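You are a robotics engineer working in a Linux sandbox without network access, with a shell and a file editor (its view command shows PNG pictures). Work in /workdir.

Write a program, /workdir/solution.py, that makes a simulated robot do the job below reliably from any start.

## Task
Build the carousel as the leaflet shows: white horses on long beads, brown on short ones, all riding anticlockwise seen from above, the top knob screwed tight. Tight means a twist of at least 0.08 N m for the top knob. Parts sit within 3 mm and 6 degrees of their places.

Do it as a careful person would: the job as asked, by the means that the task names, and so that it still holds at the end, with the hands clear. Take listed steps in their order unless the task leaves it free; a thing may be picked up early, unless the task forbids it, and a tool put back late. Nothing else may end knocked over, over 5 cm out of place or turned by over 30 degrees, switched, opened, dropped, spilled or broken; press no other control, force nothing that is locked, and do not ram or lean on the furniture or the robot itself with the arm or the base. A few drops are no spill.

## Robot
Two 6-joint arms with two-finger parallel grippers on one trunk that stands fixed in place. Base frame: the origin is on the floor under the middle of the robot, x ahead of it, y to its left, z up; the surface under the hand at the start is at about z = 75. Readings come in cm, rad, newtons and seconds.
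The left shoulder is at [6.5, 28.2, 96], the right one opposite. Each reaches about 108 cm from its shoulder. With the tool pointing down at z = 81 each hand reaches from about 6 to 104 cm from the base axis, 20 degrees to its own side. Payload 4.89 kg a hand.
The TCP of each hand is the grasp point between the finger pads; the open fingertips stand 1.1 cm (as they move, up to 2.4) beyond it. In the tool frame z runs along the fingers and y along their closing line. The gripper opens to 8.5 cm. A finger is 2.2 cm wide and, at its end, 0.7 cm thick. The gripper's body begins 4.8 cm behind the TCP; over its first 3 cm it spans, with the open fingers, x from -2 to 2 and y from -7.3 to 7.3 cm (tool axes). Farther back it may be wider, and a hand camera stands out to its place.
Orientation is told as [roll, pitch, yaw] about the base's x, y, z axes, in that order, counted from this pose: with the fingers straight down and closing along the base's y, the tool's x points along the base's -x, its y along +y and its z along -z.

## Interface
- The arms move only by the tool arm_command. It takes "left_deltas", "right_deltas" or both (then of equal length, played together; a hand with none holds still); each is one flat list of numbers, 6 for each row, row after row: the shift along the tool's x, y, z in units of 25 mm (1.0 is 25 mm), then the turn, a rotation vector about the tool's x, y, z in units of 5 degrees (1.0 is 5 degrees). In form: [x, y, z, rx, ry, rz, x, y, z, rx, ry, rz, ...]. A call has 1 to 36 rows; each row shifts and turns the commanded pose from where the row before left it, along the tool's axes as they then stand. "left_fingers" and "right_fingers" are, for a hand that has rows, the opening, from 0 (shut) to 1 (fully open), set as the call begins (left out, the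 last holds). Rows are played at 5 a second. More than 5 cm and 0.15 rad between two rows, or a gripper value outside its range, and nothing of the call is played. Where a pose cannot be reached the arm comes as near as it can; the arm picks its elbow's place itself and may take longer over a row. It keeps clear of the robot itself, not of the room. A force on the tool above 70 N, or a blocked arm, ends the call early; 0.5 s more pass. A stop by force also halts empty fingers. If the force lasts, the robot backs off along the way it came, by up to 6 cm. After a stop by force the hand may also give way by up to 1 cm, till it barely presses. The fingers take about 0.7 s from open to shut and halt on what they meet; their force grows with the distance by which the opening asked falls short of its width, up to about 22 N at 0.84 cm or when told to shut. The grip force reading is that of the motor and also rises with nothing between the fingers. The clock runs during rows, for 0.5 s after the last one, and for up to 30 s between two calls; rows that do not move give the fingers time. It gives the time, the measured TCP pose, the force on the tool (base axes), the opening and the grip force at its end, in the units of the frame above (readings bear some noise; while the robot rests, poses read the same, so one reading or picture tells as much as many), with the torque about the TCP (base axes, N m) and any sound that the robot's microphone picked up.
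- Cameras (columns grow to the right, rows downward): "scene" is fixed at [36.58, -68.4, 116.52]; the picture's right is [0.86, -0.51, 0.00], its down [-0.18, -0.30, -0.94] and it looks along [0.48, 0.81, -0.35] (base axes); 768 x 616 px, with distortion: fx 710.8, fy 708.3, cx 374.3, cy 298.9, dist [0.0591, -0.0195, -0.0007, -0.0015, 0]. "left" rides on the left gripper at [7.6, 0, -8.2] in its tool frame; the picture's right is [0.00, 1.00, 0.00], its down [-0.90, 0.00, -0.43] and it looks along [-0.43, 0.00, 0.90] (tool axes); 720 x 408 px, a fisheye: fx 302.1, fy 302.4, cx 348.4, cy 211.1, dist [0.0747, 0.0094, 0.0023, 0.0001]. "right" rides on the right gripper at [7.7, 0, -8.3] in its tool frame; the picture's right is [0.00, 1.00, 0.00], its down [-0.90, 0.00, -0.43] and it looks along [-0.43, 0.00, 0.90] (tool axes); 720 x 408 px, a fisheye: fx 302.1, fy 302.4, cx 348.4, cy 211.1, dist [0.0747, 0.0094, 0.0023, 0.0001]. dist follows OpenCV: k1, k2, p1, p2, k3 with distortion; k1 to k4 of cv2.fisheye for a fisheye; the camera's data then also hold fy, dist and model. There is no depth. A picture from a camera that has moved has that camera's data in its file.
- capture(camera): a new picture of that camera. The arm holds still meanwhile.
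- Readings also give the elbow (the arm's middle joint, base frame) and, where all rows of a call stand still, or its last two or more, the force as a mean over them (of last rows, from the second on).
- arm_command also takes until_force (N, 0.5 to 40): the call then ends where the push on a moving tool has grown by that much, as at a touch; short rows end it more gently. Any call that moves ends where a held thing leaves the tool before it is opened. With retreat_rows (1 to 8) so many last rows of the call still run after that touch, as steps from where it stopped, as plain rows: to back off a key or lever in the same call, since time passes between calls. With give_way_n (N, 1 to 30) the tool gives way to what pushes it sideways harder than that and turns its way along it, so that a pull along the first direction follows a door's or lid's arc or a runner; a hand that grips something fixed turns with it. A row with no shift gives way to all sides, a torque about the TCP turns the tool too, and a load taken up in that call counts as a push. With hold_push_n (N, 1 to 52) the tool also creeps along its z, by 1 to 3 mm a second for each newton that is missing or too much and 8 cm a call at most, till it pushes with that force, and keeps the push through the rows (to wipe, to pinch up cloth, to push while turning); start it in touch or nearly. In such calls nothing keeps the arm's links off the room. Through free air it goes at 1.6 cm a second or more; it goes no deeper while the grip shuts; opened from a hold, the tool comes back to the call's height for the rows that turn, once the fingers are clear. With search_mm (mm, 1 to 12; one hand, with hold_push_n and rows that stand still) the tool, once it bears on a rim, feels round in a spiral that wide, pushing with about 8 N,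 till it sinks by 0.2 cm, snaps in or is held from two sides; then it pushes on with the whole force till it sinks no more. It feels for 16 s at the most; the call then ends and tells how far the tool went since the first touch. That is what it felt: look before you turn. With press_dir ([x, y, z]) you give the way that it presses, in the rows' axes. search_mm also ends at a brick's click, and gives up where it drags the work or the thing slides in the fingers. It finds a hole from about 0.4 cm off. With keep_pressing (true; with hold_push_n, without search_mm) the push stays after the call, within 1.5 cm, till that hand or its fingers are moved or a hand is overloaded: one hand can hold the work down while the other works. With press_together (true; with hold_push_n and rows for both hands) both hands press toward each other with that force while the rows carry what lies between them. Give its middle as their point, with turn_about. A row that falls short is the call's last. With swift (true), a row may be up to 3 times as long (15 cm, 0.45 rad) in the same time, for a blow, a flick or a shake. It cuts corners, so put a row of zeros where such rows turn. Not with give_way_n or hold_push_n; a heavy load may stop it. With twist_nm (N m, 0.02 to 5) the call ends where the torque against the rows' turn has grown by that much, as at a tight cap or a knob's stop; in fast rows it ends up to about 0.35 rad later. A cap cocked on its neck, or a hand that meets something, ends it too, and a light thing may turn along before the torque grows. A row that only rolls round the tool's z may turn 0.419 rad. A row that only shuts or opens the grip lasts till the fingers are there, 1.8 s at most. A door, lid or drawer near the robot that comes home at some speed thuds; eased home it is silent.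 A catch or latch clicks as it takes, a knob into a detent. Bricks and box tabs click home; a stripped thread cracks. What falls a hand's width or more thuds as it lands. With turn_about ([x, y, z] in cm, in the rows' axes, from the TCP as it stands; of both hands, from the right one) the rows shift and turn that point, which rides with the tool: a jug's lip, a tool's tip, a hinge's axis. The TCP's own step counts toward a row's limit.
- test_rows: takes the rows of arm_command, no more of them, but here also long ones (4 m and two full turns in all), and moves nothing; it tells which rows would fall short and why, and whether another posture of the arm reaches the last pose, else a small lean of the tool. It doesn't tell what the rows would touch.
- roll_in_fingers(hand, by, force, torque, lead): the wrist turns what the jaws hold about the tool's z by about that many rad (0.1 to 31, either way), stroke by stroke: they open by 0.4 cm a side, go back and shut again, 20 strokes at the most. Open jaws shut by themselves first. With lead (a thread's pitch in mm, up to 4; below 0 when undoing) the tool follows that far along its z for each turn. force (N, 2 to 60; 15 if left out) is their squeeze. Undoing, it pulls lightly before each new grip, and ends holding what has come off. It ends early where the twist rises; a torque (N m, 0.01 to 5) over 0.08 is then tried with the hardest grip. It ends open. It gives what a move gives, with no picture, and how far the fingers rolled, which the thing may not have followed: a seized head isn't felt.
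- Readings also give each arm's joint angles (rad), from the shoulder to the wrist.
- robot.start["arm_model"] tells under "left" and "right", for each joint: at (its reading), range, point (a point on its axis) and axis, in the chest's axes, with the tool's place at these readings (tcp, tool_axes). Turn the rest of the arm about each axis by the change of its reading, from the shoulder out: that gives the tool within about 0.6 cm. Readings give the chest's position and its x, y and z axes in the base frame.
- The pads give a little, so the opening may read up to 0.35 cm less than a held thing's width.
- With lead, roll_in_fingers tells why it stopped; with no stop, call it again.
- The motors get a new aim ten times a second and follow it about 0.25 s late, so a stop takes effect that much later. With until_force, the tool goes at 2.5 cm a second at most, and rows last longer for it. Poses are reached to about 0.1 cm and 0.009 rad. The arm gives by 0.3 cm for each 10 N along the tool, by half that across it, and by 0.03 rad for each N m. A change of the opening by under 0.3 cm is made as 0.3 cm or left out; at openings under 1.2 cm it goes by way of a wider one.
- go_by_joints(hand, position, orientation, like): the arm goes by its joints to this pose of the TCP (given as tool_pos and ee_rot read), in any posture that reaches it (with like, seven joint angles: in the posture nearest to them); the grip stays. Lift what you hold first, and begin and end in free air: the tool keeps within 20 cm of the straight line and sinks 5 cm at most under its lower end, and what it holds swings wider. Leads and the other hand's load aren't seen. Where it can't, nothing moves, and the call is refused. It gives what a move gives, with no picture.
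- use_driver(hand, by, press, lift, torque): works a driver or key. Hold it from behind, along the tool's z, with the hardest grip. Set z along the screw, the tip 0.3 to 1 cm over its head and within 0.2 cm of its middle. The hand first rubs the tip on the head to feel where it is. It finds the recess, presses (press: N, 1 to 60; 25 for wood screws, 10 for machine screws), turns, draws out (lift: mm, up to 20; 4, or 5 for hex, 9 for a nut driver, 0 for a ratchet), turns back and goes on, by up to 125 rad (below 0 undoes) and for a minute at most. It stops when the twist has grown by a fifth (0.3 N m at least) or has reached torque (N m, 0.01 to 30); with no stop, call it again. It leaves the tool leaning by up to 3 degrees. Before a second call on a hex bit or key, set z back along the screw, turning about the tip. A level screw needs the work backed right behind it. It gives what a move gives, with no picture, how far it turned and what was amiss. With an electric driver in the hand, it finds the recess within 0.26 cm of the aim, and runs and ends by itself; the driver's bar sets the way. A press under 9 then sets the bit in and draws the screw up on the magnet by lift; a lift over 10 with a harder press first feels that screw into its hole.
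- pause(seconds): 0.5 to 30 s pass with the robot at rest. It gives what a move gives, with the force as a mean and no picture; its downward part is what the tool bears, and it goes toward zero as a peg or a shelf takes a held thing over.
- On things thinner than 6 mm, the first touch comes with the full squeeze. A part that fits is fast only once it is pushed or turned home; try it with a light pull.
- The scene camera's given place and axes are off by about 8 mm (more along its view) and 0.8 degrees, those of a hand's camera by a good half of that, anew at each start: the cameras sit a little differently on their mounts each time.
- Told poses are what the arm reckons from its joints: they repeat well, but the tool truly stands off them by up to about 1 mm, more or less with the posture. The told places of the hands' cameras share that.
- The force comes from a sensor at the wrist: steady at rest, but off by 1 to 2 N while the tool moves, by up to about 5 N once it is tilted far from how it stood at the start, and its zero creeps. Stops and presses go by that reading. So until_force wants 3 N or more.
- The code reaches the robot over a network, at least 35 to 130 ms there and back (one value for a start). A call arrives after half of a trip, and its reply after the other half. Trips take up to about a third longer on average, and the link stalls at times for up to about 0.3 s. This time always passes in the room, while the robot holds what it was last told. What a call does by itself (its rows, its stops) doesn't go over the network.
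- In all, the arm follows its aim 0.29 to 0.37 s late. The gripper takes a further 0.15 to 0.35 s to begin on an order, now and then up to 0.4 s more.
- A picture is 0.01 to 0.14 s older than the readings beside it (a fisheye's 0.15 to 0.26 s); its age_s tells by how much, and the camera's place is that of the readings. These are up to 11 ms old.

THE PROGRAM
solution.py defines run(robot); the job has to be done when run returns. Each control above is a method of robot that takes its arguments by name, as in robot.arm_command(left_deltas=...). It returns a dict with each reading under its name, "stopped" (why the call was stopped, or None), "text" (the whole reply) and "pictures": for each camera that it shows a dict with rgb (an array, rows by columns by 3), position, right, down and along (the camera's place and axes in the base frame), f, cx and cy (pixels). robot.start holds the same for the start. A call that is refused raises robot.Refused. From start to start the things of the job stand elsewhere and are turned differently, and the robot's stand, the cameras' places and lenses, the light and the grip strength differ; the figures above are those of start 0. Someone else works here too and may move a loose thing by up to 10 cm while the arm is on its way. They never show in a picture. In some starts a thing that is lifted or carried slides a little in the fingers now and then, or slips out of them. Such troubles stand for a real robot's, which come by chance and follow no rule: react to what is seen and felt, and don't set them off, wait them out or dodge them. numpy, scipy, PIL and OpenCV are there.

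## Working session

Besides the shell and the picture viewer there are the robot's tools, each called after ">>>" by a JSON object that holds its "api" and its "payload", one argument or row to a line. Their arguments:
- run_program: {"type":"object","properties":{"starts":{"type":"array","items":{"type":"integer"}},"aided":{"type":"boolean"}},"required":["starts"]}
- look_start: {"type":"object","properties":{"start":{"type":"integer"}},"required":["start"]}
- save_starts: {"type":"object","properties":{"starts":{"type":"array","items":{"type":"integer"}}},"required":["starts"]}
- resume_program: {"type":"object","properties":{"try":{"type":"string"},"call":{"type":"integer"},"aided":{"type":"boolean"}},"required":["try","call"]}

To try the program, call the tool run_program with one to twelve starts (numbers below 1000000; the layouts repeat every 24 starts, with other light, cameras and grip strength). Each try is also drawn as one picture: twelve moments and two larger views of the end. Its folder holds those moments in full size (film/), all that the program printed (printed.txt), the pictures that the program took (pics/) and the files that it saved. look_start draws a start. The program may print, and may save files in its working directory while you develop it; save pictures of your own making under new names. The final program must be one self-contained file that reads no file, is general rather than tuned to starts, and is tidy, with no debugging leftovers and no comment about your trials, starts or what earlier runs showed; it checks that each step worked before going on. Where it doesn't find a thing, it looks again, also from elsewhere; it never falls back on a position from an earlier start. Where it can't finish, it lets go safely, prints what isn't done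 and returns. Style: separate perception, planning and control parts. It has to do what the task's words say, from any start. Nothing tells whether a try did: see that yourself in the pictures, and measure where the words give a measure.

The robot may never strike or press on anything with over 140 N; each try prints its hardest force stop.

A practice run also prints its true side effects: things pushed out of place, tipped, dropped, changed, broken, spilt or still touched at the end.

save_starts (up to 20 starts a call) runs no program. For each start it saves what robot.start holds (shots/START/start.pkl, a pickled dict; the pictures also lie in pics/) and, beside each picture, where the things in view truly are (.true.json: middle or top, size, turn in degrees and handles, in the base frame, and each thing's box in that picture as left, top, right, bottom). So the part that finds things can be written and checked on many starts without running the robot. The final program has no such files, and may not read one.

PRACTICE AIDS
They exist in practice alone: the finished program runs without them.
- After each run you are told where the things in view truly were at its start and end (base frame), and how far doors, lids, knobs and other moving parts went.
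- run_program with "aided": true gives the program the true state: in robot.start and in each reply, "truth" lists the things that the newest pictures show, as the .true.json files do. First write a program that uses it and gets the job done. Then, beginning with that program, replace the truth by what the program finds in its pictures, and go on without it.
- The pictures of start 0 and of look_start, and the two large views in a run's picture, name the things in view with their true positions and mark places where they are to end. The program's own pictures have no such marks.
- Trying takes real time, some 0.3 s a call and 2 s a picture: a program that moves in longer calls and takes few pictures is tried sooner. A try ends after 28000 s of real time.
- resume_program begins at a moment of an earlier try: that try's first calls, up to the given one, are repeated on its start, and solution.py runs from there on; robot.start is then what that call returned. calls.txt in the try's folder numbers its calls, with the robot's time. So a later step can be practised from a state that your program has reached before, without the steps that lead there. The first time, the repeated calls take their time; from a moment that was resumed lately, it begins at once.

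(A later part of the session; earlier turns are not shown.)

```bash
cd /workdir; ls; wc -l src/*.py; cat src/00_head.py src/10_geometry.py src/20_kit.py
```

```text
build.py
dev
pics
runs
shots
solution.py
src
src_old1
src_old2
src_old3
start0
tr.py
v
    12 src/00_head.py
   203 src/10_geometry.py
   279 src/20_kit.py
   149 src/30_camera.py
   150 src/35_fit.py
   141 src/40_find.py
   123 src/45_close.py
   249 src/50_planning.py
   284 src/55_steps.py
   106 src/60_control.py
   179 src/65_builder.py
   317 src/70_job.py
  2192 total
"""Build the toy carousel with two arms and their hand cameras. Lengths are in cm, angles in rad."""

import contextlib
import functools
import itertools
from dataclasses import dataclass, field

import cv2
import numpy as np
from scipy import ndimage
from scipy.optimize import least_squares
from scipy.spatial.transform import Rotation
# =============================================================================
# GEOMETRY: frames, the kinematics of the arms and the shape of the gripper
# =============================================================================

RANDOM = np.random.default_rng(0)
UP = np.array([0.0, 0.0, 1.0])
SIDES = {"left": 1, "right": -1}
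TOOL_DOWN = np.diag([-1.0, 1.0, -1.0])

SHOULDER = np.array([6.0, 42.0, 96.0])
UPPER_ARM, FOREARM, WRIST_SIDE, WRIST_LINK, TOOL_LENGTH = 42.5, 39.2, 13.4, 10.0, 24.2
JOINT_LOW = np.array([-2.9, -1.6, 0.3, -1.1, 0.35, -3.02])
JOINT_HIGH = np.array([2.9, 1.9, 2.7, 4.7, 2.8, 3.02])
FULL_OPENING, PAD_HALF = 8.5, 1.1


def unit(v):
    return v / (np.linalg.norm(v, axis=-1, keepdims=True) + 1e-12)


def wrap(angle, period=2 * np.pi):
    return (angle + period / 2) % period - period / 2


def frame(position=(0.0, 0.0, 0.0), rotation=np.eye(3)):
    """Homogeneous transforms; leading axes of the arguments broadcast."""
    position, rotation = np.asarray(position, float), np.asarray(rotation, float)
    out = np.zeros(np.broadcast_shapes(position.shape[:-1], rotation.shape[:-2]) + (4, 4))
    out[..., :3, :3], out[..., :3, 3], out[..., 3, 3] = rotation, position, 1.0
    return out


def origin(pose):
    return pose[..., :3, 3]


def axis(pose, index):
    return pose[..., :3, index]


def inverse(pose):
    back = np.swapaxes(pose[..., :3, :3], -1, -2)
    return frame(-(back @ pose[..., :3, 3:])[..., 0], back)


def apply(pose, points):
    """Points (n, 3) seen from the outer frame of one pose or of many."""
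    return np.asarray(points, float) @ np.swapaxes(pose[..., :3, :3], -1, -2) + pose[..., None, :3, 3]


def shifted(pose, offset):
    return frame(origin(pose) + offset, pose[..., :3, :3])


def rotation_of(vector):
    vector = np.array(vector, float)
    return Rotation.from_rotvec(vector.reshape(-1, 3)).as_matrix().reshape(vector.shape + (3,))


def rotation_vector(rotation):
    return Rotation.from_matrix(rotation.reshape(-1, 3, 3)).as_rotvec().reshape(rotation.shape[:-1])


def about(direction, angle):
    return rotation_of(np.multiply.outer(angle, np.asarray(direction, float)))


def turned(pose, centre, rotation):
    """The pose after a rotation, given in base axes, about a point."""
    return frame(centre - rotation @ centre, rotation) @ pose


def swing_between(a, b):
    """The least rotation that takes direction a to direction b."""
    normal = np.cross(a, b)
    return rotation_of(unit(normal) * np.arctan2(np.linalg.norm(normal), a @ b))


def bearing(vector):
    return np.arctan2(vector[..., 1], vector[..., 0])


def angle_between(a, b):
    return np.arccos(np.clip((unit(a) * unit(b)).sum(-1), -1.0, 1.0))


def tool_rotation(azimuth, tilt):
    """Fingers closing level, camera toward the azimuth; a positive tilt points the fingers that way."""
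    return about(UP, azimuth) @ about((0, -1, 0), tilt) @ about(UP, np.pi) @ TOOL_DOWN


def arm_plane(side, first_joint):
    heading = -SIDES[side] * first_joint
    cos, sin, zero = np.cos(heading), np.sin(heading), np.zeros_like(heading)
    return np.stack([cos, sin, zero], -1), np.stack([-sin, cos, zero], -1) * SIDES[side]


def joints_for(side, tool):
    """Joint angles (elbow up) for tool poses, and how far they stay inside their ranges."""
    sign = SIDES[side]
    along = axis(tool, 2)
    wrist = origin(tool) - TOOL_LENGTH * along - SHOULDER * (1, sign, 1)
    offset = np.arcsin(np.minimum(1.0, WRIST_SIDE / np.linalg.norm(wrist[..., :2], axis=-1)))
    q1 = -sign * bearing(wrist) - offset
    ahead, outward = arm_plane(side, q1)
    pitch = np.arctan2(-(along * ahead).sum(-1), -along[..., 2])
    reach = (wrist * ahead).sum(-1) - WRIST_LINK * np.cos(pitch)
    height = wrist[..., 2] + WRIST_LINK * np.sin(pitch)
    bend = (reach ** 2 + height ** 2 - UPPER_ARM ** 2 - FOREARM ** 2) / (2 * UPPER_ARM * FOREARM)
    q3 = np.arccos(np.clip(bend, -1.0, 1.0))
    q2 = np.arctan2(reach, height) - np.arctan2(FOREARM * np.sin(q3), UPPER_ARM + FOREARM * np.cos(q3))
    q5 = np.pi / 2 + np.arcsin(np.clip((along * outward).sum(-1), -1.0, 1.0))
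    unrolled = np.sin(pitch)[..., None] * UP - np.cos(pitch)[..., None] * ahead
    q6 = -sign * np.arctan2((axis(tool, 0) * np.cross(along, unrolled)).sum(-1), (axis(tool, 0) * unrolled).sum(-1))
    joints = np.stack([q1, q2, q3, q2 + q3 - pitch, q5, q6], -1)
    return joints, np.minimum(joints - JOINT_LOW, JOINT_HIGH - joints).min(-1)


def arm_chain(side, joints):
    """Tool poses for joint angles, and the links as (start, end, radius)."""
    q1, q2, q3, q4, q5, q6 = (joints[..., i:i + 1] for i in range(6))
    ahead, outward = arm_plane(side, q1[..., 0])
    shoulder = SHOULDER * (1, SIDES[side], 1) + 0 * ahead
    elbow = shoulder + UPPER_ARM * (np.sin(q2) * ahead + np.cos(q2) * UP)
    forearm_end = elbow + FOREARM * (np.sin(q2 + q3) * ahead + np.cos(q2 + q3) * UP)
    pitch = q2 + q3 - q4
    link = np.cos(pitch) * ahead - np.sin(pitch) * UP
    along = -(np.sin(pitch) * ahead + np.cos(pitch) * UP) * np.sin(q5) - outward * np.cos(q5)
    across = -link * np.cos(q6) + SIDES[side] * np.cross(along, link) * np.sin(q6)
    knee = forearm_end - WRIST_SIDE * outward
    wrist = knee + WRIST_LINK * link
    tool = frame(wrist + TOOL_LENGTH * along, np.stack([across, np.cross(along, across), along], -1))
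    links = [(elbow - 13.8 * outward, elbow, 5.5), (elbow, forearm_end, 4.0),
             (forearm_end + 2 * outward, knee, 4.0), (knee - link, wrist + link, 4.0)]
    return tool, links


def spin_between(start, goal):
    return rotation_vector(goal[:3, :3] @ start[:3, :3].T)


def between(start, goal, share):
    """The pose, or the poses, a share of the straight way from start to goal."""
    shift, spin = (np.multiply.outer(share, whole) for whole in (origin(goal) - origin(start), spin_between(start, goal)))
    return frame(origin(start) + shift, rotation_of(spin) @ start[:3, :3])


def straight(start, goal, step=4.0, turn=0.12):
    """Evenly spaced poses on the straight way from start (left out) to goal."""
    needed = max(np.linalg.norm(origin(goal) - origin(start)) / step, np.linalg.norm(spin_between(start, goal)) / turn)
    return between(start, goal, np.linspace(0, 1, 1 + max(1, int(np.ceil(needed))))[1:])


def circling(start, centre, angle, turn=0.06):
    """Poses that carry start round the vertical through centre."""
    count = max(1, int(np.ceil(abs(angle) / turn)))
    return turned(start, centre, about(UP, angle * np.arange(1, count + 1) / count))


def swinging(side, start, goal, step=4.0, turn=0.135):
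    """Poses from start (left out) to goal with all joints moving evenly."""
    first, last = joints_for(side, start)[0], joints_for(side, goal)[0]
    fine = arm_chain(side, np.linspace(first, last, 41))[0]
    shifts = np.linalg.norm(np.diff(origin(fine), axis=0), axis=1)
    spins = np.linalg.norm(rotation_vector((inverse(fine[:-1]) @ fine[1:])[:, :3, :3]), axis=1)
    count = max(1, int(np.ceil(40 * max(shifts.max() / step, spins.max() / turn))))
    return arm_chain(side, np.linspace(first, last, count + 1)[1:])[0]


def fingertip(opening):
    """How far the fingertips stand beyond the TCP."""
    return np.sqrt(5.71 ** 2 - (opening / 2 - 0.49) ** 2) - 3.2


def balls_along(start, end, radius, margin, half_width=0.0):
    """Balls (x, y, z, radius + margin) that fill a bar of the tool, which may be wide along x."""
    start, end = np.array(start, float), np.array(end, float)
    line = np.linspace(start, end, 2 + int(np.linalg.norm(end - start) / (0.45 + 0.6 * radius)))
    spread = max(0.0, half_width - radius)
    across = np.linspace(-spread, spread, 1 + int(np.ceil(2 * spread / (0.5 + 0.6 * radius))))
    return [(x + dx, y, z, radius + margin) for x, y, z in line for dx in across]


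@functools.lru_cache(maxsize=64)
def gripper_balls(opening):
    half, tip = opening / 2, fingertip(opening)
    pin = (0, np.interp(opening, (2, 5), (5.9, 6.3)), np.interp(opening, (2, 5, 8.5), (-6.4, -7.2, -8.4)))
    finger = [(x, half + y, tip, 0.1) for x in (-PAD_HALF, PAD_HALF) for y in (0, 0.7)]
    finger += balls_along((0, half + 0.35, tip - 0.35), (0, half + 0.35, tip - 3.4), 0.35, 0.1, PAD_HALF)
    finger += balls_along((0, half + 0.7, tip - 1.2), (0, half + 0.7, tip - 3.6), 0.6, 0.15)
    finger += balls_along((0, half + 0.9, tip - 4.45), (0, half + 2.3, tip - 4.45), 0.75, 0.2, 1.35)
    finger += balls_along((0, 1.27, -7.7), (0, half + 0.8, tip - 4.6), 0.6, 0.2, 1.95)
    finger += balls_along((0, half + 2.5, tip - 4.8), pin, 0.7, 0.25, 1.5)
    finger += balls_along(pin, (0, 3.5, -9.5), 1.3, 0.3)
    body = balls_along((0, -1.6, -5.6), (0, 1.6, -5.6), 0.8, 0.2, 1.6)
    body += balls_along((0, -2.4, -8.2), (0, 2.4, -8.2), 2.0, 0.3)
    body += balls_along((0, 0, -11.5), (0, 0, -24), 3.95, 0.4)
    body += balls_along((-4.3, 0, -9.3), (-4.3, 0, -10.8), 2.0, 0.3)
    body += balls_along((3.7, 0, -12), (7, 0, -10.5), 0.7, 0.2)
    body += balls_along((8.1, -0.7, -9.7), (8.1, 0.7, -9.7), 1.5, 0.3)
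    body += [(x, y, z, 0.35) for x, z in ((8.8, -8.15), (6.2, -9.2), (7.6, -11.3), (9.9, -10.2)) for y in (-1.4, 0, 1.4)]
    finger = np.array(finger)
    return np.vstack([finger, finger * (1, -1, 1, 1), body])
# =============================================================================
# THE KIT: shapes of the parts and of the board that they come on
# =============================================================================

TABLE_TOP, BOARD_TOP = 75.0, 75.9
BOARD_LOW, BOARD_HIGH = np.array([-24.0, -40.0]), np.array([10.0, 40.0])
SPINDLE_TOP, SOCKET_FLOOR, SOCKET_TOP, POLE_PIVOT = 18.2, 0.8, 2.2, 0.7
SOCKETS = frame(rotation=about(UP, np.radians([0, 90, 180, 270]))) @ frame((5.2, 0, 0))


class Solid:
    """An anticlockwise profile, swept round z as (r, z) or, given a thickness, drawn out along y as (x, z)."""
    CELL = 0.02

    def __init__(self, colour, profile, thickness=None, at=(0, 0, 0)):
        self.colour, self.thickness, self.at = colour, thickness, np.array(at, float)
        self.profile = np.array(profile, float)
        self.corner, self.far_corner = self.profile.min(0) - self.CELL, self.profile.max(0) + self.CELL
        mask = np.zeros(((self.far_corner - self.corner) / self.CELL).astype(int)[::-1] + 2, np.uint8)
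        cv2.fillPoly(mask, [np.round((self.profile - self.corner) / self.CELL).astype(np.int32)], 1)
        self.field = (ndimage.distance_transform_edt(1 - mask) - ndimage.distance_transform_edt(mask)).T * self.CELL
        (x0, z0), (x1, z1) = self.profile.min(0), self.profile.max(0)
        self.low = self.at + ((x0, -thickness / 2, z0) if thickness else (-x1, -x1, z0))
        self.high = self.at + ((x1, thickness / 2, z1) if thickness else (x1, x1, z1))

    def distance(self, points):
        x, y, z = np.moveaxis(points - self.at, -1, 0)
        flat = np.stack([x if self.thickness else np.hypot(x, y), z], -1)
        inner = np.clip(flat, self.corner, self.far_corner)
        cell = ((inner - self.corner) / self.CELL + 0.5).astype(int)
        depth = self.field[cell[..., 0], cell[..., 1]]
        beside = np.abs(y) - self.thickness / 2 if self.thickness else np.full(x.shape, -np.inf)
        outside = ((flat - inner) ** 2).sum(-1) + np.maximum(depth, 0) ** 2 + np.maximum(beside, 0) ** 2
        return np.sqrt(outside) + np.minimum(np.maximum(depth, beside), 0)

    def edges(self, eye, spacing):
        """Points where an outline may lie as seen from eye, with tangents and outward normals: (n, 3, 3)."""
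        found = []
        lifted = np.insert(self.profile, 1, 0.0, axis=1)
        runs = np.roll(lifted, -1, 0) - lifted
        normals = unit(np.cross((0, 1, 0), runs))
        sideways = np.array([0.0, 1.0, 0.0])
        for start, run, normal, before in zip(lifted, runs, normals, np.roll(normals, 1, 0)):
            count = int(np.ceil(np.linalg.norm(run) / spacing))
            line = start + run * (np.arange(count)[:, None] + 0.5) / count
            convex = before @ run < 0
            if self.thickness:
                found += [(p + side * self.thickness / 2, run, normal + side) for side in (sideways, -sideways) for p in line]
                ys = np.linspace(-0.35, 0.35, 1 + int(self.thickness / spacing)) * self.thickness
                found += [(start + y * sideways, sideways, normal + before) for y in ys if convex]
                continue
            if convex and start[0] > 0:
                turns = about(UP, np.linspace(0, 2 * np.pi, int(np.clip(6.3 * start[0] / spacing, 14, 90)), endpoint=False))
                found += list(np.array([start, sideways, normal + before]) @ turns.transpose(0, 2, 1))
            view = eye - self.at
            grazing = (normal @ start - normal[2] * view[2]) / (normal[0] * np.hypot(*view[:2]) + 1e-9)
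            if normal[0] > 0.1 and abs(run[2]) > 0.25 and abs(grazing) < 1:
                for turn in about(UP, bearing(view) + np.arccos(grazing) * np.array([1, -1])):
                    found += [np.array([p, run, normal]) @ turn.T for p in line]
        found = np.array(found)
        found[:, 0] += self.at
        return found


def tube(colour, bore, radius, bottom, top, chamfer=0.0, at=(0, 0, 0)):
    rim = [(radius, bottom), (radius, top)]
    if chamfer:
        rim = [(radius - chamfer, bottom), (radius, bottom + chamfer), (radius, top - chamfer), (radius - chamfer, top)]
    return Solid(colour, [(bore, bottom), *rim, (bore, top)], at=at)


def horse(colour):
    rear = [(-2.22, 0), (-1.5, 0), (-1.15, 1.5), (-0.44, 1.5), (-0.44, 3.3), (-1.8, 3.45), (-2.22, 3.4)]
    front = [(0.44, 1.5), (1.15, 1.5), (1.4, 0), (2.1, 0), (2.2, 3.0), (2.4, 4.0), (3.2, 3.9), (3.2, 4.4),
             (2.3, 5.2), (2.0, 5.6), (1.67, 5.2), (1.35, 3.93), (0.8, 3.3), (0.44, 3.3)]
    flank = [(-0.6, 1.5), (0.6, 1.5), (0.6, 3.3), (-0.6, 3.3)]
    tail = [(-2.9, 1.25), (-2.43, 2.3), (-2.1, 3.4), (-2.62, 3.25), (-2.92, 2.1)]
    return ([Solid(colour, rear, 1.5), Solid(colour, front, 1.5)]
            + [Solid(colour, plate, 0.3, (0, y, 0)) for plate in (flank, tail) for y in (-0.6, 0.6)])


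@dataclass
class Pinch:
    """A way to hold a part: the point between the pads and the part's width there."""
    centre: tuple
    width: float
    closing: tuple = None       # None: any line across a round part
    floor: float = 0.0          # the pads stay above this height on the part
    depth: float = 1.0          # from the fingertips to the centre
    cost: float = 0.0


@dataclass(eq=False)
class Kind:
    """A shape with z along its hole and the origin at its foot."""
    name: str
    solids: list
    pinches: list = field(default_factory=list)
    count: int = 1
    period: float = 0.0         # the turn about z that leaves it looking the same; 0 if any does
    reversible: bool = False    # the same either way up

    def __post_init__(self):
        self.low, self.high = np.min([s.low for s in self.solids], 0), np.max([s.high for s in self.solids], 0)
        self.middle, self.height = (self.low + self.high) / 2, self.high[2]
        self.radius = np.linalg.norm(self.high - self.middle)
        self.colour, self.round = self.solids[0].colour, not self.solids[0].thickness

    def distance(self, points):
        return np.min([solid.distance(points) for solid in self.solids], 0)

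    def skin(self):
        """Points strewn over the surface."""
        points = RANDOM.uniform(self.low - 0.05, self.high + 0.05, (60000, 3))
        return points[np.abs(self.distance(points)) < 0.04][:900]

    def resting(self, step):
        """Poses, a step of yaw apart, in which the part can rest on level ground with its middle over the origin."""
        stances = [(frame(-self.middle * (1, 1, 0)), self.period or step)]
        for roll in [] if self.high[0] > 4 else [np.pi / 2] if self.round else [np.pi / 2, -np.pi / 2]:
            lying = frame(self.high[1] * UP, about((1, 0, 0), roll)) @ frame(-self.middle)
            stances.append((lying, np.pi if self.reversible else 2 * np.pi))
        return np.concatenate([frame(rotation=about(UP, np.arange(0, span - 1e-6, step))) @ pose for pose, span in stances])

    def turn_between(self, a, b):
        """How far two poses differ in rotation, leaving out turns that change nothing."""
        tilt = angle_between(axis(a, 2), axis(b, 2))
        spin = bearing(b[:3, :3].T @ swing_between(axis(a, 2), axis(b, 2)) @ axis(a, 0))
        return max(min(tilt, np.pi - tilt) if self.reversible else tilt, abs(wrap(spin, self.period)) if self.period else 0)


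HORSE_PINCHES = [Pinch((-0.35, 0, 1.1), 5.1, closing=(1, 0, 0), depth=0.1), Pinch((0, 0, 2.4), 1.5, closing=(0, 1, 0))]
BASE = Kind("base", [tube("blue", 0, 6.0, 0, 1.85), tube("wood", 0, 0.5, 2.0, 17.1), tube("steel", 0, 0.3, 17.0, SPINDLE_TOP, 0.1)])
DECK = Kind("deck", [tube("yellow", 0.56, 7.5, 0, SOCKET_FLOOR), tube("yellow", 0.56, 1.6, 0.5, 3.4)]
            + [tube("wood", 0.44, 0.9, SOCKET_FLOOR, SOCKET_TOP, at=at) for at in origin(SOCKETS)],
            [Pinch((0, 0, 2.4), 3.2, floor=0.9)], period=np.pi / 2)
COLUMN = Kind("column", [tube("teal", 0.58, 1.35, 0, 8.4)], [Pinch((0, 0, 4.2), 2.7), Pinch((0, 0, 6.8), 2.7)],
              reversible=True)
POLE = Kind("pole", [tube("gold", 0, 0.4, 0, 10.6, 0.08)], count=4, reversible=True,
            pinches=[Pinch((0, 0, 5.0), 0.8), Pinch((0, 0, 7.0), 0.8, cost=0.3), Pinch((0, 0, 9.2), 0.8, cost=0.8)])
LONG_BEAD = Kind("long bead", [tube("red", 0.48, 0.885, 0, 3.0, 0.11)], [Pinch((0, 0, 1.8), 1.8)], count=2, reversible=True)
SHORT_BEAD = Kind("short bead", [tube("purple", 0.48, 0.885, 0, 1.4, 0.11)], [Pinch((0, 0, 0.9), 1.8)], count=2, reversible=True)
WHITE_HORSE = Kind("white horse", horse("white"), HORSE_PINCHES, count=2, period=2 * np.pi)
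BROWN_HORSE = Kind("brown horse", horse("brown"), HORSE_PINCHES, count=2, period=2 * np.pi)
CANOPY = Kind("canopy", [Solid("striped", [(1.4, 0), (7.7, 0), (7.7, 1.33), (1.4, 2.85)]),
                         tube("wood", 0.56, 1.4, 1.2, 4.35)], [Pinch((0, 0, 3.7), 2.8, floor=2.8)])
KNOB = Kind("knob", [Solid("gold", [(0, 0), (0.9, 0), (0.9, 1.0), (1.4, 1.5), (1.4, 2.5), (0.15, 3.8), (0, 3.8)])],
            [Pinch((0, 0, 2.0), 2.8)])
LOOSE_KINDS = [DECK, CANOPY, COLUMN, POLE, WHITE_HORSE, BROWN_HORSE, KNOB, LONG_BEAD, SHORT_BEAD]

OUTLINE = Kind("finished carousel", [tube("yellow", 0, 7.5, 2.2, 14.2), tube("wood", 0, 1.4, 0, SPINDLE_TOP)])
HOLDER = Kind("pole holder", [tube("wood", 0.44, 1.0, 0, 1.8)])
STOP = Kind("stop", [tube("wood", 0, 0.6, 0, 1.3)])
PEG = Kind("peg", [tube("wood", 0, 0.4, 0, 0.9)])
RAILS = Kind("rails", [Solid("wood", [(x, 0), (x + 0.6, 0), (x + 0.6, 0.6), (x, 0.6)], 4.5) for x in (-1.4, 0.8)])
SHEET = Kind("sheet", [Solid("white", [(0, -0.55), (0.26, -0.7), (14.9, 25.15), (14.64, 25.3)], 42)])
LEAFLET = Kind("leaflet on its stand", [Solid("white", [(-0.1, -1), (16, -1), (16, 25.5), (14.6, 25.5), (-0.1, -0.5)], 43)])
FIXTURES = ([(HOLDER, -11, y) for y in (10, 15, 20, 25)] + [(PEG, -11, y) for y in (31, -10, -15, -20, -25)]
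            + [(STOP, x, y) for x in (-4.8, 4.8) for y in (-4.8, 4.8)]
            + [(RAILS, x, y) for x in (-3.1, 5.0) for y in (-13, 13)] + [(LEAFLET, 15, 0)])


@dataclass
class Mating:
    """How a part goes on. Heights are above the base's foot."""
    seat: float             # of the part's foot when it is home
    entry: float            # where it meets the spindle, a socket or a pole
    mouth: float = 0.0      # the lower end of its hole, above its own foot
    lead: float = 0.7       # how far it goes in before it is surely guided
    tilts: tuple = (25, 62)  # of the tool, in degrees: the camera sees down the hole and the hand clears the shaft


MATINGS = {
    DECK: Mating(2.2, SPINDLE_TOP, lead=1.8, tilts=(48, 62)),
    COLUMN: Mating(5.6, SPINDLE_TOP, lead=1.8, tilts=(28, 62)),
    POLE: Mating(3.0, 4.4, tilts=(14, 62)),
    LONG_BEAD: Mating(4.4, 13.6, tilts=(36, 62)),
    SHORT_BEAD: Mating(4.4, 13.6, tilts=(36, 62)),
    WHITE_HORSE: Mating(5.9, 13.6, mouth=1.5, tilts=(36, 62)),
    BROWN_HORSE: Mating(4.3, 13.6, mouth=1.5, tilts=(36, 62)),
    CANOPY: Mating(12.8, SPINDLE_TOP, mouth=1.2, lead=1.8),
    KNOB: Mating(17.9, SPINDLE_TOP, lead=0.45),
}
STACKS = [(POLE, LONG_BEAD, WHITE_HORSE), (POLE, SHORT_BEAD, BROWN_HORSE)] * 2
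HORSE_LAG = 0.033       # the share of the deck's turn that a horse, loose on its pole, doesn't follow


@dataclass(eq=False)
class Thing:
    kind: Kind
    pose: np.ndarray
    loose: bool = True

    @property
    def middle(self):
        return apply(self.pose, [self.kind.middle])[0]

    @property
    def upright(self):
        return self.pose[2, 2] > 0.9

    def distance(self, points):
        return self.kind.distance(apply(inverse(self.pose), points))


class World:
    """What is known of the table: the board's place, every thing's pose and how far the carousel is built."""

    def __init__(self, base):
        self.board, self.base = base, Thing(BASE, base, loose=False)
        self.things = [self.base] + [Thing(kind, base @ frame((x, y, 0)), loose=False) for kind, x, y in FIXTURES]
        self.carousel, self.stacks = [self.base], [[] for _ in SOCKETS]
        self.turn_to_come = 0.0

    @property
    def centre(self):
        return origin(self.base.pose)

    @property
    def deck(self):
        return self.of(DECK, loose=False)[0]

    def of(self, kind, loose=True):
        return [t for t in self.things if t.kind is kind and t.loose == loose]

    def socket(self, index):
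        """A socket's place at the height of the base's foot, with x pointing outward."""
        return shifted(self.deck.pose @ SOCKETS[index], UP * (BOARD_TOP - self.deck.pose[2, 3]))

    def seat(self, kind, socket=None):
        """The pose of a part that is home; at a socket it will face anticlockwise once the deck has made its turn."""
        foot = self.base.pose if socket is None else self.socket(socket)
        return foot @ frame(MATINGS[kind].seat * UP, about(UP, np.pi / 2 + HORSE_LAG * self.turn_to_come))

    def mount(self, thing, socket):
        thing.loose = False
        self.carousel.append(thing)
        if socket is not None:
            self.stacks[socket].append(thing)

    def unmount(self, thing, socket):
        thing.loose = True
        self.carousel.remove(thing)
        if socket is not None:
            self.stacks[socket].remove(thing)

    def move_carousel(self, shift=(0, 0, 0), turn=0.0):
        motion = shifted(turned(np.eye(4), self.centre, about(UP, turn)), np.multiply(shift, (1, 1, 0)))
        for thing in self.carousel:
            thing.pose = motion @ thing.pose @ frame(rotation=about(UP, 0.0 if thing.kind.round else -HORSE_LAG * turn))
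        self.turn_to_come -= turn

    @contextlib.contextmanager
    def turned_by(self, turn):
        """For a while, the world as it would be after a turn of the deck."""
        self.move_carousel(turn=turn)
        yield
        self.move_carousel(turn=-turn)

    def off_board(self, points):
        """Signed level distance of points from the board's outline."""
        local = apply(inverse(self.board), points)[..., :2]
        return np.maximum(BOARD_LOW - local, local - BOARD_HIGH).max(-1)

    def ground(self, points):
        """The height of what a loose part would rest on at these points."""
        radius, top = (7.5, MATINGS[DECK].seat + SOCKET_FLOOR) if self.of(DECK, loose=False) else (6.0, 1.85)
        on_carousel = np.linalg.norm((points - self.centre)[..., :2], axis=-1) < radius
        return np.where(self.off_board(points) < 0, BOARD_TOP + top * on_carousel, TABLE_TOP)

    def settled(self, thing):
        """The pose next to a thing's own in which it rests level on the ground."""
        poses = thing.kind.resting(np.pi / 2)
        rest, rotation = poses[np.argmax(poses[:, 2, :3] @ thing.pose[2, :3])], thing.pose[:3, :3]
        top = rest[2, :3] if thing.upright or not thing.kind.round else unit(thing.pose[2, :3] * (1, 1, 0))
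        middle = thing.middle * (1, 1, 0) + UP * (self.ground(thing.middle[None])[0] + apply(rest, [thing.kind.middle])[0, 2])
        rotation = swing_between(rotation @ top, UP) @ rotation
        return frame(middle - rotation @ thing.kind.middle, rotation)
```

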